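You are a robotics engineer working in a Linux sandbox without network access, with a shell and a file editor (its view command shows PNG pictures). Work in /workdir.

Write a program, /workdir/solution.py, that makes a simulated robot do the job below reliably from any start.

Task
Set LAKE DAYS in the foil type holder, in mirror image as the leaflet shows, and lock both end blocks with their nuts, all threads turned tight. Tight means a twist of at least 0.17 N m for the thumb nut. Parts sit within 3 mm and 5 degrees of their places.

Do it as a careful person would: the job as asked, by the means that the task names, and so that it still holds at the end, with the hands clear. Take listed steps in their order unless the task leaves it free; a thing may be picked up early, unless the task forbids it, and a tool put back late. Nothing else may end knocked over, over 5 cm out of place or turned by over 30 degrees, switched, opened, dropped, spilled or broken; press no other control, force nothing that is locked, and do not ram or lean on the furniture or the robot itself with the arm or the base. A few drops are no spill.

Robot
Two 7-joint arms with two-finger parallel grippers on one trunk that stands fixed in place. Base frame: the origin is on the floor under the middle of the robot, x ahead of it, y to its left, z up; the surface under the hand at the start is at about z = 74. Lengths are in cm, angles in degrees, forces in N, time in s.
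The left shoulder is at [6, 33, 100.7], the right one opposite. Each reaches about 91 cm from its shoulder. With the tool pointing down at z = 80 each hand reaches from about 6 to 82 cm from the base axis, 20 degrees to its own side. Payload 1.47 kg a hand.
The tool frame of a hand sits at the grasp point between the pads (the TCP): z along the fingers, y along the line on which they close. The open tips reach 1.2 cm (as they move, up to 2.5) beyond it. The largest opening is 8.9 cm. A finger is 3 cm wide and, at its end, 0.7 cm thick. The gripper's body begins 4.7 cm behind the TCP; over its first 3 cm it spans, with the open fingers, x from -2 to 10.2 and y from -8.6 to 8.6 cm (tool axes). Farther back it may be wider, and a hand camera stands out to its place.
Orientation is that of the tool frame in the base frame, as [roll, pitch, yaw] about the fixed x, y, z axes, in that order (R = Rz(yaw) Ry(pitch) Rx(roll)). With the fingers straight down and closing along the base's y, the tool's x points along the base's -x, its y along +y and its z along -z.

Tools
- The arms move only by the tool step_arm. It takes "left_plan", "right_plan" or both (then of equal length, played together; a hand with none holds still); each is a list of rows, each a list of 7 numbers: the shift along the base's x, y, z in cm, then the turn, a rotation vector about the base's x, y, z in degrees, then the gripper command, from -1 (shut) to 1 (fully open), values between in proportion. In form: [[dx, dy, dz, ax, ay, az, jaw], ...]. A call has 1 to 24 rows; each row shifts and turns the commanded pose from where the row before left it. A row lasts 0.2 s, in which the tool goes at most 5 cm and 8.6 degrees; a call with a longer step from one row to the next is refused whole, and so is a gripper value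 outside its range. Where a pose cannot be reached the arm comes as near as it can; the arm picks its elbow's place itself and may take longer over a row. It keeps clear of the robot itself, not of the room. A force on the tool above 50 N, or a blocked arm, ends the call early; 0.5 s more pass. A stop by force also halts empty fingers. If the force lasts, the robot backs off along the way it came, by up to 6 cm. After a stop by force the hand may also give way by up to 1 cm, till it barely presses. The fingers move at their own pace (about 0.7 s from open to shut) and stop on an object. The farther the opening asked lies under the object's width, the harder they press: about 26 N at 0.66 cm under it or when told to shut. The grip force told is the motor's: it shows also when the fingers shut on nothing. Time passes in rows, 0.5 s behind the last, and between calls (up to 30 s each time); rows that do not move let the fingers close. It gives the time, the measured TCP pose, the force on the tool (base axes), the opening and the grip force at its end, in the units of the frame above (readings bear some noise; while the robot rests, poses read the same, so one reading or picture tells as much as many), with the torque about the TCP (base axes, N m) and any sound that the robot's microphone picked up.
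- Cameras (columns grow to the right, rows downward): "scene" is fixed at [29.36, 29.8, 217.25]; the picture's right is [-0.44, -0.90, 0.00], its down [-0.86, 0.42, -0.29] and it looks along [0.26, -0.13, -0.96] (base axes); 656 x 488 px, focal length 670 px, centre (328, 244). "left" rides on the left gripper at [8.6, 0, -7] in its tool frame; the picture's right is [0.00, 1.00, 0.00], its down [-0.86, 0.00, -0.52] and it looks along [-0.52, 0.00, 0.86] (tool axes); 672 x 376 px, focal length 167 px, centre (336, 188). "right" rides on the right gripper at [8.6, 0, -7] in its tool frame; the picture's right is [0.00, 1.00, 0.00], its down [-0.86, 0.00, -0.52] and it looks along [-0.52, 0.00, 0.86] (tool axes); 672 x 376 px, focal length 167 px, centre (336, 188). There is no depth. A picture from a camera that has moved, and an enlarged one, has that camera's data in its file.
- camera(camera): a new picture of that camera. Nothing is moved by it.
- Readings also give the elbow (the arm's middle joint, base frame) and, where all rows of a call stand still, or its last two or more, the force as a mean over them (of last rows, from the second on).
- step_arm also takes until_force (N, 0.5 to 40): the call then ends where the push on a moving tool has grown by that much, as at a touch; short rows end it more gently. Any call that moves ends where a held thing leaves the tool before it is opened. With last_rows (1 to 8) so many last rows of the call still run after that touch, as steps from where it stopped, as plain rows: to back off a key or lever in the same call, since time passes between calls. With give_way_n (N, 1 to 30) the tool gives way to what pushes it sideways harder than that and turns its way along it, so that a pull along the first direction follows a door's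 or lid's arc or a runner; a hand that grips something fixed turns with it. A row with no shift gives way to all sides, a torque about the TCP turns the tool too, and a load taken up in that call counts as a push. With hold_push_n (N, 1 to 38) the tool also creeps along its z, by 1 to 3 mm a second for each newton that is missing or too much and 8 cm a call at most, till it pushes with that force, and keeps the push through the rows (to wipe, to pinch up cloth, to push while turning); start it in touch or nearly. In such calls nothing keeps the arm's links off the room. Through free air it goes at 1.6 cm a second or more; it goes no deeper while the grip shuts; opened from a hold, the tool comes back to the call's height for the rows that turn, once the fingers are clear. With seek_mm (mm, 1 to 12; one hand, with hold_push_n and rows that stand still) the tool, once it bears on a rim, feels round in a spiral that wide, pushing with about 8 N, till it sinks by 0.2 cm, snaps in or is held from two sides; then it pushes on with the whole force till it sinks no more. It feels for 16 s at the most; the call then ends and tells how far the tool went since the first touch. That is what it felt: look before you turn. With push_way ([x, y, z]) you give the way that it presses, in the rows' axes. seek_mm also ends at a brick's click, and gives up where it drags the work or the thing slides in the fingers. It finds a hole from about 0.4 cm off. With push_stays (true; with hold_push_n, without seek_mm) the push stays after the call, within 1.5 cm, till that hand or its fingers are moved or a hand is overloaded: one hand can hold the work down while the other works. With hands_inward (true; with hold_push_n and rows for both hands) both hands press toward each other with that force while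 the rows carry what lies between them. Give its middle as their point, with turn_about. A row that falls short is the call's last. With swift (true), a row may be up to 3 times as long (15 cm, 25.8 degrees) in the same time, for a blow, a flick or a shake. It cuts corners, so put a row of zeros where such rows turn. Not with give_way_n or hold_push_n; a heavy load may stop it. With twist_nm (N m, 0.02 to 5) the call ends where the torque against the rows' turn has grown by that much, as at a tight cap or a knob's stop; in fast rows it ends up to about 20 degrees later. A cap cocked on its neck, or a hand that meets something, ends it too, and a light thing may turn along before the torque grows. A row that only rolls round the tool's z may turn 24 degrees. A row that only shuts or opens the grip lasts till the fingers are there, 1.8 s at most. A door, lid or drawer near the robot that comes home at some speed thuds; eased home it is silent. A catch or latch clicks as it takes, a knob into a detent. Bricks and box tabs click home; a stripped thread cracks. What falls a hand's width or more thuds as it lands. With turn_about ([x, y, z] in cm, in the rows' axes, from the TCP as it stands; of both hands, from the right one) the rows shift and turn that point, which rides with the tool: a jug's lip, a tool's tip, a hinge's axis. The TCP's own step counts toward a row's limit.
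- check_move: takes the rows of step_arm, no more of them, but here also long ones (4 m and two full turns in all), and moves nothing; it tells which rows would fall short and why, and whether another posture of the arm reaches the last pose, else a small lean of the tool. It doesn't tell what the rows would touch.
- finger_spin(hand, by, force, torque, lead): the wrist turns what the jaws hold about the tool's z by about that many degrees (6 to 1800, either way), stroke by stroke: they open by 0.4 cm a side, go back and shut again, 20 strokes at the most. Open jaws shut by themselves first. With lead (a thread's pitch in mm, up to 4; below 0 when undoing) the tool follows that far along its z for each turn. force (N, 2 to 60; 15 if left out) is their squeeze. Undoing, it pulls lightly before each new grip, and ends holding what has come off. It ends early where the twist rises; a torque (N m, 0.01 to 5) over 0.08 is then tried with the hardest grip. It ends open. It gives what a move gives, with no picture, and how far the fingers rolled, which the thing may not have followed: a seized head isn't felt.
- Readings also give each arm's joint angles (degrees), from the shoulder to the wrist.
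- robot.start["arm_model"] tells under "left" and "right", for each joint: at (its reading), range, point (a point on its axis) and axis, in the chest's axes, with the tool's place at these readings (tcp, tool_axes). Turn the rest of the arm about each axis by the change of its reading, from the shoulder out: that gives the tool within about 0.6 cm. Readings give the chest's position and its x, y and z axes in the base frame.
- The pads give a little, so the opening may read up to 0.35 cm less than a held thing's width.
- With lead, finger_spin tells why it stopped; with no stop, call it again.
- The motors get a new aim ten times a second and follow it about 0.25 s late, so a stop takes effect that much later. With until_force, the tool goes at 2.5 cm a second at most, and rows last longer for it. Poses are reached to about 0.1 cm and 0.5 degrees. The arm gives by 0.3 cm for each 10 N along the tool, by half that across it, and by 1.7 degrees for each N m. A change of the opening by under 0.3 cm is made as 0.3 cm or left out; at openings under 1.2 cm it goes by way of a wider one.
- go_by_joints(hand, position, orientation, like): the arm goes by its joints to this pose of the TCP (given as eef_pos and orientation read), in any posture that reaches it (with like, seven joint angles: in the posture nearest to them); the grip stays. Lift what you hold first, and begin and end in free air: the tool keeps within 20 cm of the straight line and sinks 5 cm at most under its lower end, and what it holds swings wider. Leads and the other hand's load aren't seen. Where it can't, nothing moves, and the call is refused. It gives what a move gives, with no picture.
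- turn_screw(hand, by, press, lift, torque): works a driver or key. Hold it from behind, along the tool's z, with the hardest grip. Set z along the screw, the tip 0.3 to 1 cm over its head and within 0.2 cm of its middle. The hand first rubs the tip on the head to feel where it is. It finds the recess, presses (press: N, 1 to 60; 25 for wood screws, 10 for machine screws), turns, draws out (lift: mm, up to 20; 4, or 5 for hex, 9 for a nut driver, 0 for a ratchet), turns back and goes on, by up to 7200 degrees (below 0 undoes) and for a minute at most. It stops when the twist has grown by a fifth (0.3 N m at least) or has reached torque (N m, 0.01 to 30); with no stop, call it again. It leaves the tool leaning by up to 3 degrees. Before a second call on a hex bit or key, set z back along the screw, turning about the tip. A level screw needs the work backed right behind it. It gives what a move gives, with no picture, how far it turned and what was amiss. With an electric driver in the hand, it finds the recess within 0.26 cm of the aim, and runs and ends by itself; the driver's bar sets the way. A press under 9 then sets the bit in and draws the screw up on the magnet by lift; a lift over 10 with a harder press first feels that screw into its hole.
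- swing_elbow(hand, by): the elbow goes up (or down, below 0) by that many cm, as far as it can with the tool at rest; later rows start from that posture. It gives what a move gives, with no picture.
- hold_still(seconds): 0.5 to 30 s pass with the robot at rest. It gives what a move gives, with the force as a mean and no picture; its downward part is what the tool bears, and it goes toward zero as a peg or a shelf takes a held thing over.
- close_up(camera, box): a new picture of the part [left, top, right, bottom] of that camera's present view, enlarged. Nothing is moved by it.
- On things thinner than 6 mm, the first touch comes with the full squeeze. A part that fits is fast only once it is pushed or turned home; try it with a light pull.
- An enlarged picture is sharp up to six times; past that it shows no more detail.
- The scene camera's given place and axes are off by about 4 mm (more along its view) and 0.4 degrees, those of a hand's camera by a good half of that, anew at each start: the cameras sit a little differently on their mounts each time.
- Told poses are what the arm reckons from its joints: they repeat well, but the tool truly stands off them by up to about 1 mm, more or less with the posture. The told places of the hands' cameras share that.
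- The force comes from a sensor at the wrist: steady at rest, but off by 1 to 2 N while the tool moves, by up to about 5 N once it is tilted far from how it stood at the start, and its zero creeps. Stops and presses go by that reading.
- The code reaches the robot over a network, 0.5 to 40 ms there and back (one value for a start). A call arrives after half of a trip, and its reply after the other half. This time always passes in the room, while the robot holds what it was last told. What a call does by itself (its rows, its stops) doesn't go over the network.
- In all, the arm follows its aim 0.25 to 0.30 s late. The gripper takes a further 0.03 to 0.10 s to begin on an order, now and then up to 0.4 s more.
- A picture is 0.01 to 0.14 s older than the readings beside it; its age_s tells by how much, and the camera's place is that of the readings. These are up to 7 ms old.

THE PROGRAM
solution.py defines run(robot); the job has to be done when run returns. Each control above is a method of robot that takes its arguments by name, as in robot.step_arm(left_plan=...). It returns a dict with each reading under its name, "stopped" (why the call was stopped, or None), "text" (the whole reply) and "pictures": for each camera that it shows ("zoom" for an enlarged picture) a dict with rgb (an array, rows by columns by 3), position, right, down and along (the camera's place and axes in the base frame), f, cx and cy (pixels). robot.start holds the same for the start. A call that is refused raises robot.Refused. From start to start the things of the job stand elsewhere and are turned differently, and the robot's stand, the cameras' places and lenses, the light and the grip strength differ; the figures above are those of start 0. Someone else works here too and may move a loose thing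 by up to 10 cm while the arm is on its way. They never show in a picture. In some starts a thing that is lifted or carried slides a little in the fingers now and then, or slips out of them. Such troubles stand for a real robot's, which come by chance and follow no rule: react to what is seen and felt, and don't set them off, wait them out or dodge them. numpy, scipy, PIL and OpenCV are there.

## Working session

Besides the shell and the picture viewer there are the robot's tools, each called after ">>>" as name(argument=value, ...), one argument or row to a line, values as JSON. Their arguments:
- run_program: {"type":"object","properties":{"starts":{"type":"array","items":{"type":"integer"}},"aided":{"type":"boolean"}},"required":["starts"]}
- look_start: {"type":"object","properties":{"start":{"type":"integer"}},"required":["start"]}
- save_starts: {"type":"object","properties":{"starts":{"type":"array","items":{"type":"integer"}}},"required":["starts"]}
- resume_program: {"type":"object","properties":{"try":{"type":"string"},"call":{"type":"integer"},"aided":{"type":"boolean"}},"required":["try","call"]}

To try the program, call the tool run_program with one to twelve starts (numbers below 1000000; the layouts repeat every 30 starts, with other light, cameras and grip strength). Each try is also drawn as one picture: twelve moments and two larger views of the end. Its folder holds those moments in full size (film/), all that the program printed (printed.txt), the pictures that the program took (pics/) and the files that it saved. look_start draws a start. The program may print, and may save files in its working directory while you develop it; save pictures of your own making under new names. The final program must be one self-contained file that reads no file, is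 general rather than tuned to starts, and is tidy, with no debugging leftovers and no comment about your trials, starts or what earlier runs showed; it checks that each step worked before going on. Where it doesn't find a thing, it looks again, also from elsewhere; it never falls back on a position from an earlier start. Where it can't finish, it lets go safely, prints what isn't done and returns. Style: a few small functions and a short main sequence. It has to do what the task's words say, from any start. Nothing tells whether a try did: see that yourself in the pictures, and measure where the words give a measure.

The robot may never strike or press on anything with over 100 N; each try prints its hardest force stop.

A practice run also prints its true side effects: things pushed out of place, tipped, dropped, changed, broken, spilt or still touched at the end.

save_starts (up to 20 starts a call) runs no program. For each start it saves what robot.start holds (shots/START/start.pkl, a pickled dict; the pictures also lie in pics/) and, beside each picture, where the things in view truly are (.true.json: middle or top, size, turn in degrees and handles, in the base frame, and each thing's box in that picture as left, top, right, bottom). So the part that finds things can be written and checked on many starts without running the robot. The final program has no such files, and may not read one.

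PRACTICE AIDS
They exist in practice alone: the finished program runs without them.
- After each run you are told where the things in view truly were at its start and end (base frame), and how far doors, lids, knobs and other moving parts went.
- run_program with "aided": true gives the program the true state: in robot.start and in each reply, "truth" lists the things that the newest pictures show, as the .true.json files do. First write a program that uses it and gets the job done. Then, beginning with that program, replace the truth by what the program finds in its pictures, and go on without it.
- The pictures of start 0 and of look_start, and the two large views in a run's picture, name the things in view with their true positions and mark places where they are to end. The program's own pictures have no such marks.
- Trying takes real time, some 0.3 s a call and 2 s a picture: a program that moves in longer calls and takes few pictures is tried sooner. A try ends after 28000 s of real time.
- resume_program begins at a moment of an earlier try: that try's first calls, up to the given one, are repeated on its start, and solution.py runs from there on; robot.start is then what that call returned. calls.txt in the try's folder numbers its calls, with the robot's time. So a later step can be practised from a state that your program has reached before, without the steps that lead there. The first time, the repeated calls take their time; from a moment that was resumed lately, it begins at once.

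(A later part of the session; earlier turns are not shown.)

```bash
cd /workdir && cat src/c_cam.py src/d_holder.py src/e_blobs.py
```

```text
# ---------------------------------------------------------------- pictures

CAMERA_MOUNT = frame(np.array([[0, 1, 0], [-0.8559, 0, -0.5172], [-0.5172, 0, 0.8559]]).T, (8.57, 0, -7.1))
HAND_F, HAND_SIZE = 167.1, np.array([672, 376])
EDGE_NOISE = 0.06


def hidden_by_box(box, eye, points):
    rays = points - eye
    a, b = ((corner - eye) / np.where(abs(rays) < 1e-6, 1e-6, rays) for corner in box)
    enter, leave = np.minimum(a, b).max(-1), np.maximum(a, b).min(-1)
    return (enter < leave) & (enter > 0) & (enter < 0.99)


def hidden_by_hand(points, gap):
    """Which of these points, given in the tool's frame, the hand hides from its own camera."""
    fingers, rest = gripper_boxes(gap)
    return np.any([hidden_by_box(box, CAMERA_MOUNT[:3, 3], points) for box in np.vstack([fingers, rest[:5]])], axis=0)


def hand_pixels(points):
    """Where points in the tool's frame show in the hand camera's whole picture."""
    local = (points - CAMERA_MOUNT[:3, 3]) @ CAMERA_MOUNT[:3, :3]
    return HAND_F * local[..., :2] / np.maximum(local[..., 2:], 1e-3) + HAND_SIZE / 2


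class View:
    """A picture with its camera's pose and, for a hand's camera, the hand's pose and opening."""

    def __init__(self, picture, mount_error=None, gap=None):
        told = frame(np.array([picture['right'], picture['down'], picture['along']]).T, picture['position'])
        self.tool = None if mount_error is None else told @ inv(CAMERA_MOUNT)
        self.camera = told if mount_error is None else told @ mount_error
        self.gap = gap
        self.blockers = []
        self.f, self.centre = picture['f'], np.array([picture['cx'], picture['cy']]) - 0.5
        self.image = cv2.GaussianBlur(picture['rgb'].astype(np.float32), (0, 0), 0.7)
        self.size = np.array(self.image.shape[1::-1])

    @property
    def eye(self):
        return self.camera[:3, 3]

    def project(self, points):
        local = (points - self.eye) @ self.camera[:3, :3]
        return self.f * local[..., :2] / np.maximum(local[..., 2:], 1e-3) + self.centre

    def pixel_size(self, point):
        return dot(point - self.eye, self.camera[:3, 2]) / self.f

    def frames(self, points):
        pixels = self.project(points)
        return ((pixels > 1) & (pixels < self.size - 2)).all(-1)

    def shows(self, points):
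        shown = self.frames(points)
        if self.gap is not None:
            shown[shown] = ~hidden_by_hand((points[shown] - self.tool[:3, 3]) @ self.tool[:3, :3], self.gap)
        for piece in self.blockers:
            to_piece = inv(piece.pose)
            box = corners(SIZES[piece.kind])[[0, -1]]
            shown[shown] = ~hidden_by_box(box, apply(to_piece, self.eye[None]), apply(to_piece, points[shown]))
        return shown

    def behind(self, pieces):
        """This view, with what these pieces hide left out."""
        view = copy(self)
        view.blockers = list(pieces)
        return view

    def sample(self, pixels, image=None):
        """The picture's values at these pixel places."""
        image = self.image if image is None else image
        flat = pixels.reshape(-1, 2)
        padded = np.zeros((len(flat) // 1024 + 1, 1024, 2), np.float32)
        padded.reshape(-1, 2)[:len(flat)] = np.clip(flat, -1, 4000)
        values = cv2.remap(image, padded, None, cv2.INTER_LINEAR, borderMode=cv2.BORDER_REPLICATE)
        return values.reshape((-1,) + image.shape[2:])[:len(flat)].reshape(pixels.shape[:-1] + image.shape[2:])


def take_tile(arm, middle, zoom):
    """An enlarged picture of the hand camera's view round this pixel."""
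    half = HAND_SIZE / zoom / 2
    middle = np.clip(middle, half, HAND_SIZE - half)
    box = [int(round(v)) for v in (*(middle - half), *(middle + half))]
    return View(arm.robot.close_up(camera=arm.side, box=box)['pictures']['zoom'], arm.mount_error, arm.gap)


def take_view(arm, points):
    """An enlarged picture, from where the hand is, that takes in these points."""
    pixels = hand_pixels(apply(inv(arm.pose), points))
    low, high = pixels.min(0), pixels.max(0)
    return take_tile(arm, (low + high) / 2, float(np.clip((HAND_SIZE / (high - low + 10)).min(), 1.5, 6)))


class Outline:
    """Points on a thing's edges, in its own frame.

    Each has the edge's direction, the normals of two faces of which one must be in sight, the normal
    of a face that must be in sight anyway, and the way in which the picture gets brighter, if known.
    """

    def __init__(self, edges, spacing=0.15):
        rows = []
        for start, end, faces, needed, brighter in edges:
            count = max(1, int(round(np.linalg.norm(end - start) / spacing)))
            rows += [(start + (k + 0.5) / count * (end - start), unit(end - start), faces, needed, brighter)
                     for k in range(count)]
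        self.points, self.along, self.faces, self.needed, self.brighter = (np.array(column, float) for column in zip(*rows))
        self.signed = self.brighter.any(1)


def edge(start, end, faces=(UP, UP), needed=(0, 0, 0), brighter=(0, 0, 0)):
    return tuple(np.asarray(part, float) for part in (start, end, faces, needed, brighter))


def placed(edges, pose):
    turned = pose[:3, :3].T
    return [edge(*apply(pose, np.array([start, end])), *(way @ turned for way in ways)) for start, end, *ways in edges]


def edge_probes(view, outline, pose):
    """The outline's points that the view shows: their indices, pixels and normals in the picture."""
    points = apply(pose, outline.points)
    sight = unit(view.eye - points) @ pose[:3, :3]
    facing = (dot(outline.faces, sight[:, None]).max(1) > 0.1) & (dot(outline.needed, sight) >= 0.25 * outline.needed.any(1))
    index = np.flatnonzero(facing)[view.shows(points[facing])]
    pixels = view.project(points[index])
    along, brighter = (view.project(points[index] + 0.01 * way[index] @ pose[:3, :3].T) - pixels
                       for way in (outline.along, outline.brighter))
    normals = unit(along[:, ::-1] * (1, -1))
    return index, pixels, normals * np.where(dot(normals, brighter) < 0, -1, 1)[:, None]


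def edge_field(view, blur):
    """Per pixel: the way the picture brightens, and the doubled angle of its colour edge; both saturate."""
    logs = np.log(view.image + 25)
    gx, gy = (cv2.Sobel(logs, cv2.CV_32F, *order, scale=0.25) for order in ((1, 0), (0, 1)))
    light = np.dstack([gx[..., :2].mean(-1), gy[..., :2].mean(-1)])
    colour = np.dstack([(gx * gx - gy * gy).sum(-1), 2 * (gx * gy).sum(-1)])
    return cv2.GaussianBlur(np.dstack([light / (np.linalg.norm(light, axis=-1, keepdims=True) + 0.2),
                                       colour / ((gx * gx + gy * gy).sum(-1, keepdims=True) + 0.012)]), (0, 0), blur)


def search_edges(views, outlines, starts, offsets, blur):
    """Try each start shifted by each offset against the views' edges. Returns each start's best pose, best first."""
    scores, counts = np.zeros((len(starts), len(offsets))), np.zeros(len(starts))
    for view, outline in zip(views, outlines):
        edges = edge_field(view, max(blur / abs(view.pixel_size(apply(starts[0], outline.points).mean(0))), 0.5))
        for k, start in enumerate(starts):
            index, _, normals = edge_probes(view, outline, start)
            nx, ny = normals.T
            signed = outline.signed[index, None]
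            weights = np.c_[normals * signed, np.c_[nx * nx - ny * ny, 2 * nx * ny] * ~signed].astype(np.float32)
            values = view.sample(view.project(apply(start, outline.points[index]) + offsets[:, None]), edges)
            scores[k] += values.reshape(len(offsets), -1) @ weights.ravel()
            counts[k] += len(index)
    order = np.argsort(-scores.max(1) / np.maximum(counts, 0.7 * counts.max() + 1))
    return moved(np.asarray(starts)[order], offsets[scores.argmax(1)[order]])


def find_edges(view, outline, pose, radius):
    """Search across each shown edge point for the edge in the picture.

    Returns the indices, the places found, the normals and how clear each edge is, from 0 to 1.
    """
    index, pixels, normals = edge_probes(view, outline, pose)
    if not len(index):
        return index, pixels, normals, np.zeros(0)
    reach = np.maximum(radius / view.pixel_size(apply(pose, outline.points[index])), 1.5)
    offsets = steps(min(reach.max(), 40) + 2, 0.5)
    sideways = normals[:, None, None, ::-1] * (1, -1) * np.array([-1.5, 0, 1.5])[:, None]
    strips = pixels[:, None, None] + offsets[:, None, None] * normals[:, None, None] + sideways
    profile = view.sample(strips).mean(2)
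    slope, offsets = profile[:, 4:] - profile[:, :-4], offsets[2:-2]
    signed = outline.signed[index, None]
    contrast = np.where(signed, slope[..., :2].mean(-1), np.linalg.norm(slope, axis=-1) / 1.7).clip(0)
    before, peak, after = contrast[:, :-2], contrast[:, 1:-1], contrast[:, 2:]
    clear = peak / (peak + np.where(signed, 0.2, 0.06) * (profile[:, 3:-3].mean(-1) + 25))
    nearness = offsets[1:-1] / reach[:, None]
    merit = clear * (peak >= before) * (peak > after) * np.exp(-nearness ** 2) * (abs(nearness) <= 1)
    best = (np.arange(len(index)), merit.argmax(1))
    between = 0.25 * (before - after)[best] / np.minimum((before - 2 * peak + after)[best], -1e-6)
    found = offsets[1:-1][best[1]] + between.clip(-0.25, 0.25)
    return index, pixels + found[:, None] * normals, normals, np.where(merit[best] > 0, clear[best], 0)


def track(views, outlines, pose, freedom, radii=(0.3, 0.2, 0.12, 0.07), axes=np.eye(4)):
    """Fit each view's outline to its edges, starting from this pose.

    freedom gives how far the pose may be off: three shifts and three turns along the given axes, 0 where fixed.
    """
    freedom = np.asarray(freedom, float)
    free = freedom > 0
    pivot = frame(axes[:3, :3], pose[:3, 3])

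    def posed(values):
        change = np.zeros(6)
        change[free] = values * freedom[free]
        return pivot @ frame(origin=change[:3]) @ spin(change[3:]) @ inv(pivot) @ pose

    def misses(values, matches):
        parts = []
        for view, outline, (index, pixels, normals, _) in zip(views, outlines, matches):
            points = apply(posed(values), outline.points[index])
            parts.append(dot(view.project(points) - pixels, normals) * view.pixel_size(points))
        return np.concatenate(parts)

    values = np.zeros(free.sum())
    for radius in radii:
        matches = [find_edges(view, outline, posed(values), radius) for view, outline in zip(views, outlines)]
        clear = np.concatenate([match[3] for match in matches]) ** 2
        miss = misses(values, matches)
        slopes = np.array([misses(values + 0.01 * way, matches) - miss for way in np.eye(len(values))]).T / 0.01
        step = np.zeros(len(values))
        for width in radius * np.array([1, 0.6, 0.4, 0.3, 0.3]):
            weight = clear / (1 + ((miss + slopes @ step) / width) ** 2) / EDGE_NOISE ** 2
            step = -np.linalg.solve(slopes.T * weight @ slopes + np.eye(len(values)), slopes.T * weight @ miss + values)
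        values = values + step
    return posed(values)


def support(views, outlines, pose, radius=0.06):
    """How clearly the views show their outlines at this pose, from 0 to 1."""
    clear = np.concatenate([find_edges(view, outline, pose, radius)[3] for view, outline in zip(views, outlines)])
    return clear.sum() / max(len(clear), 20)


def finger_outline(is_open):
    """The silhouette of the fingers' ends, in the frame of their camera's nominal place."""
    outer, tip = (5.135, 1.25) if is_open else (0.6, 2.46)
    lines = [((1.6, outer, tip - 0.6), (1.6, outer, tip - 1.6), (0, 1, 0))]
    lines += 3 * [((1.49, outer - 0.05, tip - 0.19), (1.49, outer - 0.35, tip - 0.19), (0, 0, 1))]
    if is_open:
        lines.append(((0.5, 4.51, tip - 0.07), (-0.5, 4.51, tip - 0.07), (0, -1, 0)))
    edges = [edge(start, end, (-UP, -UP), brighter=outward)
             for side in (1, -1) for start, end, outward in np.array(lines) * (1, side, 1)]
    return Outline(placed(edges, inv(CAMERA_MOUNT)), spacing=0.05)


def fit_mount(views):
    """How a hand's camera sits off its nominal place, from a view of the open and one of the shut fingers."""
    outlines = [finger_outline(True), finger_outline(False)]
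    for view in views:
        view.camera, view.gap = np.eye(4), None
    rough = search_edges(views, outlines, [np.eye(4)], grid(*[steps(0.9, 0.1)] * 3), 0.05)[0]
    pose = track(views, outlines, rough, (0.3, 0.3, 0.3, 0.25, 0.25, 0.4), (0.15, 0.1, 0.06))
    return inv(pose), support(views, outlines, pose)


# ---------------------------------------------------------------- finding the holder

def blueness(colours):
    return (colours[..., 2] - colours[..., 0]) / (colours[..., 2] + colours[..., 0] + 20)


def inside(box, local, margin=0.0):
    x0, x1, y0, y1, _ = box
    x, y = local[..., 0], local[..., 1]
    return (x > x0 - margin) & (x < x1 + margin) & (y > y0 - margin) & (y < y1 + margin)


def locate_holder(views):
    """A first pose of the holder, from the pattern that it and the trays leave on the blue mat, and how well that fits."""
    cell = 0.5
    xs, ys = np.arange(0, 130, cell), steps(100, cell)
    points = grid(xs, ys, [NOMINAL_TABLE_Z + 2.0]).reshape(len(xs), len(ys), 3)
    votes = np.zeros(points.shape[:2], np.float32)
    for view in views:
        shown = view.shows(points) & (unit(view.eye - points)[..., 2] > 0.45)
        votes += shown * np.clip((blueness(view.sample(view.project(points))) - 0.05) / 0.1, -1, 1)
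    votes = votes.clip(-1, 1)
    offsets = grid(steps(30, cell), steps(50, cell), [0]).reshape(len(steps(30, cell)), -1, 3)
    best = (-1.0, None)
    for yaw in steps(30, 2.0) - 90:
        local = offsets @ turn('z', yaw)[:3, :3]
        gaps = inside(TRAYS[0], local) | inside(TRAYS[1], local) | inside(HOLDER[0], local) | ~inside(MAT, local)
        pattern = np.where(gaps, -1, 1) * inside((-47, 47, -17, 13, 0), local)
        fit = cv2.matchTemplate(votes, pattern.astype(np.float32), cv2.TM_CCORR) / abs(pattern).sum()
        i, j = np.unravel_index(fit.argmax(), fit.shape)
        place = points[i, j] - offsets[0, 0]
        best = max(best, (fit[i, j], shift(*place[:2], NOMINAL_TABLE_Z - TABLE_Z) @ turn('z', yaw)), key=lambda b: b[0])
    return best[::-1]


def plate_edges():
    loop = np.array([(1, 1, 1), (-1, 1, 1), (-1, -1, 1), (1, -1, 1)]) * PLATE_CORNER
    return [edge(start, end, brighter=-unit((start + end) * (1, 1, 0))) for start, end in zip(loop, np.roll(loop, -1, 0))]


def fit_holder(views, rough):
    """The holder's pose, as the mean over the views that show most of the plate, and how clearly its edges show."""
    outlines = [Outline(plate_edges(), spacing=0.25)] * len(views)
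    starts = rough @ turn('z', steps(2, 1.0))
    pose = search_edges(views, outlines, starts, grid(steps(1.5, 0.15), steps(1.5, 0.15), steps(0.9, 0.3)), 0.12)[0]
    pose = track(views, outlines, pose, (0.3, 0.3, 0.3, 0, 0, 1.0))
    if abs(pose[2, 3] + TABLE_Z - NOMINAL_TABLE_Z) < 0.35:
        pose[2, 3] = NOMINAL_TABLE_Z - TABLE_Z
    views = [view for view in views if view.shows(apply(pose, outlines[0].points)).mean() > 0.7]
    fits = [track([view], outlines, pose, (0.3, 0.3, 0, 0, 0, 1.0)) for view in views]
    if not fits:
        return pose, 0.0
    mean = frame(turn('z', np.mean([heading(fit) for fit in fits]))[:3, :3], np.mean(fits, 0)[:3, 3])
    return mean, np.mean([support([view], outlines, fit, 0.1) for view, fit in zip(views, fits)])


# ---------------------------------------------------------------- looking

def tool_turns(leans, headings):
    """Orientations of the tool: each lean toward eight sides, at each heading."""
    tips = [np.zeros(3)] + [lean * turn('z', side)[:3, 0] for lean in leans if lean for side in range(0, 360, 45)]
    return (spin(tips)[:, None] @ turn('z', headings) @ TOOL_DOWN).reshape(-1, 4, 4)


def toward(azimuth, elevation):
    return (turn('z', azimuth) @ turn('y', -np.asarray(elevation)))[..., :3, 0]


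def aim_camera(arm, bench, points, direction=UP, leeway=12.0):
    """Bring the camera to about this direction from the points, with all of them in sight. Tells whether it could."""
    middle = points.mean(0)
    ways = (tipped_to(direction) @ tool_turns((leeway / 2, leeway), [0]) @ TOOL_DOWN)[:, :3, 2]
    ways = ways[ways[:, 2] > 0.4]
    eyes = middle + (np.array([1.0, 1.3])[:, None, None] * np.maximum(17.0, 15.0 / ways[:, 2:]) * ways).reshape(-1, 3)
    poses = shift(*eyes.T)[:, None] @ tool_turns((15, 30), steps(165, 15)) @ shift(*-CAMERA_MOUNT[:3, 3])
    poses = poses[np.isfinite(arm.strain(poses, spare=0.5))]
    around = apply(inv(poses), points)
    pixels = hand_pixels(around)
    poses = poses[((pixels > (110, 4)) & (pixels < (562, 280))).all((1, 2)) & ~hidden_by_hand(around, FULL_GAP).any(1)]
    sight = apply(poses, CAMERA_MOUNT[None, :3, 3])[:, 0] - middle
    off = np.degrees(np.arccos(np.clip(unit(sight) @ direction, -1, 1)))
    effort = np.maximum(abs(arm.posture(poses)[3] - arm.roll) / 8, distance(arm.aim, poses) / 4.2)
    poses = poses[np.argsort(effort + 6 * off / leeway + lean(poses) / 6 + np.linalg.norm(sight, axis=-1))[:600]]
    hand = np.vstack([finger_points(FULL_GAP, FULL_GAP), hand_points(FULL_GAP)])
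    poses = poses[bench.clearance(apply(poses, hand), bench.relief(margin=1.0)) > 3.2]
    for _ in range(2):
        for pose in poses[np.isfinite(arm.strain(poses, spare=0.5))][:1]:
            if arm.travel(bench, pose, FULL_GAP):
                return True
    return False


def calibrate(arm, bench):
    """Find how the hand's camera is mounted, from the fingers' silhouettes against the bare table."""
    side = 1 if arm.side == 'right' else -1
    for x, y in ((30, -17), (45, -15), (20, -20)):
        arm.travel(bench, frame(TOOL_DOWN[:3, :3], bench.world((side * x, y, 7.0))), FULL_GAP)
        views = [take_tile(arm, (336, 225), 3.2)]
        arm.set_gap(0)
        views.append(take_tile(arm, (336, 215), 5))
        mount_error, clear = fit_mount(views)
        if clear > 0.5:
            arm.mount_error = mount_error
            return
    raise Trouble(f'the {arm.side} camera does not show its fingers')


def survey(arm, bench):
    """Pictures from above of this arm's half of the bench."""
    side = 1 if arm.side == 'right' else -1
    views = []
    for x, y in ((36, -19), (18, -8), (36, 3), (18, 13), (36, 22)):
        poses = shift(*bench.world((side * x, y, 0))) @ turn('y', -np.arange(0, 50, 5)) @ TOOL_DOWN
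        poses = poses @ shift(*(-26 * UP - CAMERA_MOUNT[:3, 3]))
        for pose in poses[np.isfinite(arm.strain(poses))][:1]:
            arm.travel(bench, pose, FULL_GAP)
            views += [take_tile(arm, (column, 109), 2) for column in (168, 504)]
    return views


def park(arm, bench):
    """Take the hand up and aside, out of the other arm's way, and give the arm an easy posture."""
    if arm.parked:
        return
    side = np.sign(arm.shoulder[1])
    place = arm.shoulder + (28, 17 * side, 0)
    arrived = arm.travel(bench, frame(TOOL_DOWN[:3, :3], place))
    if not arrived:
        arm.go(moved(arm.aim, max(place[2] - arm.aim[2, 3], 0) * UP), 4.0)
    if not arrived or arm.twist > 45:
        with suppress(arm.robot.Refused):
            arm.call('go_by_joints', position=place.tolist(), orientation=[180, 0, 0], like=[0, -30, 0, 137, 0, 72, 0])
    arm.parked = True


def call_up(arm, arms, bench):
    """Make room for this arm to work, and unwind it if it needs that."""
    for other in arms:
        if other is not arm or arm.twist > 90:
            park(other, bench)
    return arm


def nearest_arm(arms, bench, point):
    return call_up(min(arms, key=lambda arm: np.linalg.norm(arm.shoulder - point)), arms, bench)


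# ---------------------------------------------------------------- finding loose things

def unlike_its_line(tint, axis):
    """How far each cell's tint is from recurring three times, 3 to 8 cm away along this axis."""
    pad = [(0, 0)] * 3
    pad[axis] = (40, 40)
    padded, cells = np.pad(tint, pad, constant_values=np.nan), np.arange(tint.shape[axis]) + 40
    apart = [np.linalg.norm(padded.take(cells + side * step, axis) - tint, axis=-1)
             for side in (1, -1) for step in range(15, 41, 5)]
    return np.sort(apart, axis=0)[2]


def strangeness(view, points):
    """How unlike the plain bench and its straight edges each of a grid of points looks; nan where it isn't seen."""
    result = np.full(points.shape[:2], np.nan, np.float32)
    shown = view.frames(points) & (unit(view.eye - points)[..., 2] > 0.62)
    if shown.any():
        part = np.ix_(shown.any(1), shown.any(0))
        plain = cv2.morphologyEx(view.sample(view.project(points[part])), cv2.MORPH_OPEN, np.ones((3, 3), np.uint8))
        red, green, blue = np.moveaxis(np.log(plain + 12), -1, 0)
        tint = np.dstack([1.5 * (red - green), blue - green, 0.3 * green])
        tint[~shown[part]] = np.nan
        unlike = np.fmin(unlike_its_line(tint, 0), unlike_its_line(tint, 1))
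        result[part] = np.clip((unlike - 0.07) / 0.1, 0, 1)
    return result


def find_blobs(views, bench):
    """The middles of the things that stand out in all the views that show their place, clearest first."""
    cell = 0.2
    xs, ys = steps(TABLE[1] - 1, cell), np.arange(TABLE[2] + 1, 30, cell)
    local = grid(xs, ys, [0]).reshape(len(xs), len(ys), 3)
    points = bench.world(local)
    points[..., 2] = np.minimum(bench.height(points), bench.holder[2, 3]) + 0.8
    maps = np.array([strangeness(view, points) for view in views])
    seen = np.isfinite(maps).sum(0)
    hull = np.exp(np.nansum(np.log(maps + 0.4), 0) / np.maximum(seen, 1)) - 0.4
    leaflet = (-LEAFLET_HALF_WIDTH - 1, LEAFLET_HALF_WIDTH + 1, LEAFLET_FOOT - 1.5, 50, 0)
    hull[(seen == 0) | inside(leaflet, local) | inside(HOLDER[-1], local, 0.5)] = 0
    hull = hull.astype(np.float32)
    smooth = cv2.GaussianBlur(hull, (0, 0), 0.6 / cell)
    blobs = []
    while smooth.max() > 0.3:
        peak = np.unravel_index(smooth.argmax(), smooth.shape)
        apart = np.linalg.norm(local - local[peak], axis=-1)
        weights = hull * (apart < 1.9)
        middle = np.tensordot(weights, points, 2) / weights.sum()
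        blobs.append((np.r_[middle[:2], bench.height(middle) + 1.1], smooth[peak]))
        smooth[apart < 2.4] = 0
    return blobs
```

```bash
cd /workdir && cat src/f_shapes.py src/g_stock.py
```

```text
# ---------------------------------------------------------------- telling the pieces apart

LOOSE = (0.4, 0.4, 0.4, 12, 12, 12)


def glyph_loops(letter):
    return [np.array([point.split(',') for point in loop.split()], float) / 100 for loop in GLYPHS[letter].split('|')]


def glyph_edges(letter):
    edges = []
    for number, loop in enumerate(glyph_loops(letter)):
        way = np.sign(cv2.contourArea(loop.astype(np.float32), oriented=True)) * (-1 if number else 1)
        for start, end in zip(loop, np.roll(loop, -1, 0)):
            inward = way * np.cross(UP, unit(np.r_[end - start, 0]))
            edges.append(edge(np.r_[start, GLYPH_TOP], np.r_[end, GLYPH_TOP], (UP, UP), UP, inward))
            edges.append(edge(np.r_[start, TYPE_FACE], np.r_[end, TYPE_FACE], (-inward, -inward), UP, inward))
    return edges


def box_edges(low, high):
    edges = []
    for (i, j, k), a, b in product(((0, 1, 2), (1, 2, 0), (2, 0, 1)), (-1, 1), (-1, 1)):
        ends = np.array([low, high], float)
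        ends[:, j], ends[:, k] = (low, high)[a > 0][j], (low, high)[b > 0][k]
        edges.append(edge(*ends, (a * np.eye(3)[j], b * np.eye(3)[k])))
    return edges


def ring(count):
    """The sides of a polygon round the unit circle: their starts, ends and outward normals."""
    points = toward(np.linspace(0, 360, count + 1), 0)
    return zip(points, points[1:], unit(points[:-1] + points[1:]))


def hole_edges(middle, face, radius):
    """The rim of a countersunk hole and the dark bore under it."""
    return [edge(centre + size * a, centre + size * b, (face, face), face, out * is_dark) for a, b, out in ring(16)
            for centre, size, is_dark in ((middle, radius, False), (middle - 0.09 * face, radius - 0.115, True))]


def knurl_edges():
    return [edge(1.2 * out - 0.5 * UP, 1.2 * out + 0.5 * UP, (out, out), out) for _, _, out in ring(16)]


def body_edges(kind):
    half = np.array(SIZES[kind]) / 2
    edges = [] if kind == 'nut' else box_edges(-half, np.r_[half[:2], TYPE_FACE] if kind in GLYPHS else half)
    for face in (UP, -UP):
        if kind == 'block':
            edges += hole_edges(half * face + (HOLE_X, 0, 0), face, 0.47)
        if kind == 'nut':
            edges += [edge(half * face + 1.2 * a, half * face + 1.2 * b, (face, out)) for a, b, out in ring(36)]
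            edges += hole_edges(half * face, face, 0.41)
    return edges


def piece_edges(kind):
    return body_edges(kind) + (glyph_edges(kind) if kind in GLYPHS else [])


@lru_cache(maxsize=None)
def piece_outline(kind):
    return Outline(piece_edges(kind))


@lru_cache(maxsize=None)
def glyph_picture(letter, blur):
    picture = np.zeros((401, 401), np.uint8)
    cv2.fillPoly(picture, [np.rint(loop * 100 + 200).astype(np.int32) for loop in glyph_loops(letter)], 255)
    return cv2.GaussianBlur(picture.astype(np.float32) / 255, (0, 0), blur * 100)


def face_pattern(letter, points, blur):
    """The brightness that the type's face has at these points of it, and which of them lie on it."""
    cells = np.clip(np.rint(points * 100).astype(int) + 200, 0, 400)
    on_face = (abs(points[..., :2]) < np.array(SIZES[letter][:2]) / 2 - 0.07).all(-1)
    return glyph_picture(letter, blur)[cells[..., 1], cells[..., 0]], on_face


@lru_cache(maxsize=None)
def glyph_bank():
    """Every letter at every heading, as zero-mean patterns of unit length, with their masks."""
    labels = list(product(GLYPHS, range(0, 360, 12)))
    points = grid(steps(1.35, 0.15), steps(1.35, 0.15), [0])
    patterns, masks = map(np.array, zip(*[face_pattern(letter, points @ turn('z', angle)[:3, :3], 0.1)
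                                          for letter, angle in labels]))
    patterns = unit((patterns - (patterns * masks).sum(1, keepdims=True) / masks.sum(1, keepdims=True)) * masks)
    return labels, patterns.T.astype(np.float32), masks.T.astype(np.float32)


def search_glyphs(view, centre):
    """Rough guesses at an upright letter near the centre, best first."""
    labels, patterns, masks = glyph_bank()
    across, offsets = steps(2.7, 0.075), grid(steps(1.35, 0.15), steps(1.35, 0.15), [0])
    patch = view.sample(view.project(centre + grid(across, across, [GLYPH_TOP])))[:, :2].mean(1)
    patch = cv2.GaussianBlur(patch.reshape(len(across), -1), (0, 0), 1.0)[::2, ::2]
    windows = np.lib.stride_tricks.sliding_window_view(patch - patch.mean(), (19, 19)).reshape(-1, 19 * 19)
    spread = (windows * windows) @ masks - (windows @ masks) ** 2 / masks.sum(0)
    fits = windows @ patterns / np.sqrt(spread.clip(0) + 16 * masks.sum(0))
    return [Piece(labels[k][0], moved(turn('z', labels[k][1]), centre + offsets[fits[:, k].argmax()]), fits[:, k].max())
            for k in np.argsort(-fits.max(0))[:2]]


def glyph_match(views, letter, pose):
    """How well the views that face it show this letter at this pose, as a correlation."""
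    points = grid(steps(1.2, 0.05), steps(1.2, 0.05), [GLYPH_TOP])
    total = weights = 0.0
    for view in views:
        sight = unit(view.eye - pose[:3, 3]) @ pose[:3, :3]
        if sight[2] > 0.3:
            pattern, on_face = face_pattern(letter, points, 0.04)
            wall = face_pattern(letter, points - (GLYPH_TOP - TYPE_FACE) * sight / sight[2], 0.04)[0]
            world = apply(pose, points)
            shown = on_face & view.shows(world)
            if shown.sum() > 0.6 * on_face.sum():
                seen = view.sample(view.project(world[shown]))[:, :2].mean(1)
                models = np.array([np.maximum(pattern, shade * wall)[shown] for shade in (0.2, 0.55, 0.9)])
                fit = (unit(models - models.mean(1, keepdims=True)) @ unit(seen - seen.mean())).max()
                weight = (sight[2] / view.pixel_size(pose[:3, 3])) ** 2
                total, weights = total + weight * fit, weights + weight
    return total / weights if weights else 0.0


def fit_piece(views, kind, pose, freedom=LOOSE, radii=(0.3, 0.2, 0.12, 0.07), axes=np.eye(4)):
    """The piece fitted to the views from this pose on."""
    outlines = [piece_outline(kind)] * len(views)
    pose = track(views, outlines, pose, freedom, radii, axes)
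    return Piece(kind, pose, support(views, outlines, pose), glyph_match(views, kind, pose) if kind in GLYPHS else 0.0)


def best_of(pieces):
    return max(pieces, key=lambda piece: piece.clear + piece.match)


def right_way_round(views, piece):
    """The piece or its half turn, whichever fits better, where the two look much alike."""
    if piece.kind not in ('S', 'block'):
        return piece
    return best_of([piece, fit_piece(views, piece.kind, piece.pose @ turn('z', 180), radii=(0.12, 0.07))])


def find_letter(views, centre):
    """The upright or leaning letter that the views show best near the centre."""
    guesses = [(guess, view) for view in views for guess in search_glyphs(view, centre)]
    pieces = []
    for guess, view in sorted(guesses, key=lambda pair: -pair[0].clear)[:4]:
        outlines = [piece_outline(guess.kind)] * len(views)
        pose = track([view], outlines, guess.pose, LOOSE, (0.25, 0.15, 0.1))
        pose = search_edges(views, outlines, [pose], steps(1.5, 0.1)[:, None] * unit(view.eye - pose[:3, 3]), 0.08)[0]
        pieces.append(right_way_round(views, fit_piece(views, guess.kind, pose)))
        if pieces[-1].match > 0.94:
            break
    return best_of(pieces)


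def type_poses(views, body):
    """The poses that a type with this body may have: those that turn its letter to a view, and those that don't."""
    poses = body.pose @ frame(Rotation.create_group('O').as_matrix())
    in_sight = np.max([poses[:, :3, 2] @ unit(view.eye - body.place) for view in views], 0) > 0.4
    return poses[in_sight], poses[~in_sight]


def read_letter(views, body, letters):
    """Of these letters, the one that the views show best on any face of this body."""
    starts, _ = type_poses(views, body)
    pieces = []
    for letter in letters:
        outlines = [Outline(glyph_edges(letter), spacing=0.3)] * len(views)
        poses = search_edges(views, outlines, starts, grid(*[steps(0.24, 0.12)] * 3), 0.06)
        pieces += [fit_piece(views, letter, pose, radii=(0.2, 0.12, 0.07)) for pose in poses[:2]]
    return right_way_round(views, best_of(pieces))


def directions(widest, step):
    """Directions spread evenly round the vertical, up to this angle from it."""
    rings = [toward(np.linspace(0, 360, max(1, int(360 * np.sin(np.radians(angle)) / step)), endpoint=False), 90 - angle)
             for angle in np.arange(0, widest + 1, step)]
    return np.vstack(rings)


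def lying_ways(kind, may_lean):
    """The orientations in which a piece may be met, up to its body's symmetry."""
    if kind == 'nut':
        return tipped_to(directions(90, 15))
    faces = np.array([np.eye(4), turn('x', 90)] + ([] if kind == 'block' else [turn('y', 90)]))
    flat = (turn('z', np.arange(0, 360 if kind == 'block' else 180, 15))[:, None] @ faces).reshape(-1, 4, 4)
    return (tipped_to(directions(40 if may_lean else 0, 20))[:, None] @ flat).reshape(-1, 4, 4)


def find_body(views, bench, centre, kind, may_lean=False):
    """The best fit of this kind's body to the views' edges near the centre."""
    floor = bench.height(centre + grid((-1, 1), (-1, 1), [0]))
    heights = np.arange(floor.min() + 0.6, max(floor.max(), centre[2] - 1.1) + 1.5, 0.25) - centre[2]
    reach = 1.6 if kind == 'block' else 0.8
    outlines = [Outline(body_edges(kind) + (knurl_edges() if kind == 'nut' else []), spacing=0.3)] * len(views)
    starts = search_edges(views, outlines, moved(lying_ways(kind, may_lean), centre),
                          grid(steps(reach, 0.2), steps(reach, 0.2), heights), 0.13)
    outlines = [Outline(body_edges(kind))] * len(views)
    poses = [track(views, outlines, start, LOOSE) for start in starts[:3]]
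    return best_of(Piece(kind, pose, support(views, outlines, pose)) for pose in poses)


def lies_flat(piece):
    upright = abs(piece.pose[2, :3])
    return (upright[2] if piece.kind == 'nut' else upright.max()) > np.cos(np.radians(6))


def settled(views, bench, piece):
    """The piece, laid exactly flat and on the surface under it if it nearly is."""
    if not lies_flat(piece):
        return piece
    axis = abs(piece.pose[2, :3]).argmax()
    up = piece.pose[:3, axis] * np.sign(piece.pose[2, axis])
    pose = frame((inv(tipped_to(up)) @ piece.pose)[:3, :3], piece.place)
    resting = bench.height(piece.place) + SIZES[piece.kind][axis] / 2
    if abs(resting - pose[2, 3]) < 0.3:
        pose[2, 3] = resting
    return fit_piece(views, piece.kind, pose, (0.2, 0.2, 0, 0, 0, 5), (0.15, 0.07))


def guess_letter(views, bench, body, letters):
    """One of these types that fits the body: by a faint letter, or with its letter out of sight. Else the body."""
    if not letters:
        return body
    piece = read_letter(views, body, letters)
    if piece.match < 0.6:
        piece = best_of([fit_piece(views, letter, pose) for letter in letters for pose in type_poses(views, body)[1]] or [body])
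    return settled(views, bench, piece) if piece.clear > 0.55 and piece is not body else body


def recognise(views, bench, centre, kinds):
    """The piece of one of these kinds that close views show near the centre; 'unknown' if they leave a doubt."""
    letter = find_letter(views, centre)
    if letter.match > 0.86 and letter.clear > 0.6:
        return settled(views, bench, letter)
    letters, plain = [kind for kind in kinds if kind in GLYPHS], [kind for kind in kinds if kind not in GLYPHS]
    bodies = [find_body(views, bench, centre, kind) for kind in (*plain, *'LSKA')]
    if len(views) >= 4 and best_of(bodies).clear < 0.6:
        bodies += [find_body(views, bench, centre, kind, may_lean=True) for kind in (*plain, *'LK') if kind != 'nut']
    body = best_of(bodies)
    if body.kind not in GLYPHS:
        if body.clear > max(0.6, 0.06 + max(other.clear for other in bodies if other.kind != body.kind)):
            return settled(views, bench, right_way_round(views, body))
    elif body.clear > 0.6 and letters:
        letter = read_letter(views, body, letters)
        if letter.match > 0.72 and letter.clear > 0.6:
            return settled(views, bench, letter)
    return Piece('unknown', body.pose, body.clear)


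# ---------------------------------------------------------------- keeping track of the pieces

def job_steps():
    """The pieces in the leaflet's order, each with its pose in the holder's frame."""
    def end(pose):
        return [('block', pose @ shift(STUD_X - HOLE_X, 0, 0.5)), ('nut', pose @ shift(STUD_X, 0, 1.65))]

    types, right_face = [], 8.87
    for kind in ROW:
        width, _, height = SIZES[kind]
        types.append((kind, shift(right_face - width / 2, 0, height / 2)))
        right_face -= width + 0.03
    return end(np.eye(4)) + types + end(turn('z', 180))


STEPS = job_steps()
SIDE_VIEWS = toward(np.array([180, 90, 270, 0, 135, 225, 45, 315]), 45)


def missing(bench):
    """The kinds of which the job needs more than are known."""
    return Counter(kind for kind, _ in STEPS) - Counter(piece.kind for piece in bench.others())


def unaccounted(bench):
    """The kinds that an unknown thing may be: the missing ones, and spare letters that aren't known yet."""
    return sorted(set(missing(bench)) | set(GLYPHS) - {piece.kind for piece in bench.others()})


def on_plate(bench, piece):
    return inside(HOLDER[0], bench.local(piece.place), 0.5)


def on_stud(bench, piece, goal):
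    """Whether the piece is a nut that sits right side up on the stud at the goal's end of the holder."""
    x, y, _ = bench.local(piece.place)
    return piece.kind == 'nut' and piece.pose[2, 2] > 0 and np.hypot(x - np.sign(goal[0, 3]) * STUD_X, y) < 0.4


def covers(piece, point):
    beyond = abs(apply(inv(piece.pose), np.r_[point[:2], piece.place[2]][None])[0]) - np.array(SIZES[piece.kind]) / 2
    return piece.kind != 'unknown' and np.linalg.norm(beyond.clip(0)) < 0.6


def inspect(arms, bench, centre, top=UP):
    """Look at a place from above and from its sides till it is plain what lies there, and note that piece.

    A piece without a letter looks the same from both faces; its top is taken to be the one toward the given direction.
    """
    arm = nearest_arm(arms, bench, centre)
    points = centre + box_surface((-2.75, -2.75, -1.5), (2.75, 2.75, 1.5), 3.0)
    views, piece = [], Piece('unknown', shift(*centre))
    for direction in [UP, *SIDE_VIEWS]:
        if not aim_camera(arm, bench, points, direction):
            continue
        views.append(take_view(arm, points).behind(other for other in bench.others() if other.kind != 'unknown'))
        if len(views) > 1:
            piece = recognise(views, bench, centre, unaccounted(bench))
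            is_nothing = piece.clear < 0.47 and len(views) >= (4 if missing(bench) else 2)
            if piece.kind != 'unknown' or is_nothing or len(views) == 6:
                break
    note('  inspect', bench.local(centre), len(views), piece.kind, piece.clear, piece.match, piece.pose[2, :3])
    if piece.clear < 0.52 or any(covers(other, piece.place) for other in bench.others()):
        return
    if piece.kind == 'unknown':
        piece = guess_letter(views, bench, piece, [kind for kind in missing(bench) if kind in GLYPHS])
        note('  guess', piece.kind, piece.clear, piece.match, piece.pose[2, :3])
    if piece.kind not in GLYPHS and dot(piece.pose[:3, 2], top) < 0:
        piece.pose = piece.pose @ turn('x', 180)
    bench.loose.append(piece)


def take_stock(arms, bench, views):
    """Make a new list of the loose pieces from pictures of the whole bench, with a closer look where needed."""
    earlier = [piece for piece in bench.loose if piece.kind != 'unknown']
    bench.loose = [piece for piece in earlier if on_plate(bench, piece)]
    doubtful = []
    for centre, strength in find_blobs(views, bench):
        if any(covers(piece, centre) for piece in bench.others()):
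            continue
        above = sorted((view for view in views if view.frames(centre + corners((2.5, 2.5, 2))).all()),
                       key=lambda view: -unit(view.eye - centre)[2])[:3]
        letter = find_letter(above, centre) if len(above) > 1 else None
        same = [piece for piece in earlier if covers(piece, centre)]
        if letter and letter.match > 0.88 and not any(covers(piece, letter.place) for piece in bench.others()):
            bench.loose.append(settled(above, bench, letter))
        elif same and strength > 0.6:
            bench.loose.append(same[0])
        else:
            doubtful.append((centre, 0.0 if any(covers(rest, centre) for rest in bench.block_rests) else strength))
    for centre, strength in sorted(doubtful, key=lambda blob: -blob[1]):
        if (strength > 0.7 or missing(bench)) and not any(covers(piece, centre) for piece in bench.others()):
            inspect(arms, bench, centre)


def survey_bench(arms, bench):
    return [view for arm in arms for view in survey(call_up(arm, arms, bench), bench)]


def get_bearings(robot, arms):
    """Find the holder, learn how the hands' cameras sit and find the loose pieces."""
    pictures = robot.start['pictures']
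    rough, _ = locate_holder([View(pictures['scene'])] + [View(pictures[arm.side], np.eye(4), arm.gap) for arm in arms])
    bench = Bench(rough)
    views = []
    for arm in arms:
        park(arm, bench)
    for arm in arms:
        calibrate(call_up(arm, arms, bench), bench)
        views += survey(arm, bench)
    for _ in range(3):
        bench.holder, clear = fit_holder(views, bench.holder)
        if clear > 0.5:
            take_stock(arms, bench, views)
            bench.block_rests = [copy(piece) for piece in bench.loose if piece.kind == 'block']
            return bench
        bench.holder, _ = locate_holder(views + [View(robot.camera(camera='scene')['pictures']['scene'])])
        views = survey_bench(arms, bench)
    raise Trouble('the holder is not to be seen')


def measure_row(arm, bench):
    """The pieces that are set, as a look from above shows them against the plate's edges."""
    if not aim_camera(arm, bench, bench.world(box_surface((-14.5, -3.6, 0), (14.5, 3.6, 2.5), 3.6)), leeway=16):
        raise Trouble('the holder is out of sight')
    views = [take_view(arm, bench.world(corners((11.0, 7.5, 2.6)) + (x, 0, 1.3))) for x in (-9.3, 0, 9.3)]
    plate = [view.behind(bench.others()) for view in views]
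    holder = track(plate, [Outline(plate_edges(), 0.25)] * 3, bench.holder, (0.3, 0.3, 0, 0, 0, 0.5))
    holder = track(plate, [Outline(plate_edges()[1::2], 0.1)] * 3, holder, (0.3, 0, 0.3, 0, 0, 0), axes=holder)
    drift = holder @ inv(bench.holder)
    pieces = [Piece(piece.kind, drift @ piece.pose) for piece in bench.row]
    row = [fit_piece([view.behind(other for other in pieces if other is not piece) for view in views],
                     piece.kind, piece.pose, (0.3, 0.2, 0, 0, 0, 0 if piece.kind == 'nut' else 3)) for piece in pieces]
    note('row', bench.local(holder[:3, 3]), *[f'{p.kind}:{(inv(holder) @ p.pose - goal)[0, 3]:+.2f}({p.match or p.clear:.2f})' for p, (_, goal) in zip(row, STEPS)])
    return [replace(piece, pose=inv(drift) @ piece.pose) for piece in row]


def is_seen(piece):
    return piece.match > 0.8 if piece.kind in GLYPHS else piece.clear > 0.35


def is_locked(bench, goal):
    """Whether a nut sits on the stud at the goal's end of the holder."""
    return any(on_stud(bench, piece, goal) for piece in bench.others())


def check_row(arm, bench):
    """Returns the first piece in the holder that is out of its place, if any.

    That one and those after it count as loose again, unless the last nut has shut the row.
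    """
    row = measure_row(arm, bench)
    for number, (piece, (kind, goal)) in enumerate(zip(row, STEPS)):
        if kind not in ROW and is_locked(bench, goal):
            continue
        leeway = 0.15 if kind in ROW and piece is row[-1] else 0.26
        if not is_seen(piece) or distance(piece.pose, bench.holder @ goal) > leeway:
            if not is_locked(bench, STEPS[-1][1]):
                bench.loose += filter(is_seen, row[number:])
                del bench.row[number:]
            return piece
        if kind in ROW:
            bench.row[number] = piece
    return None
```

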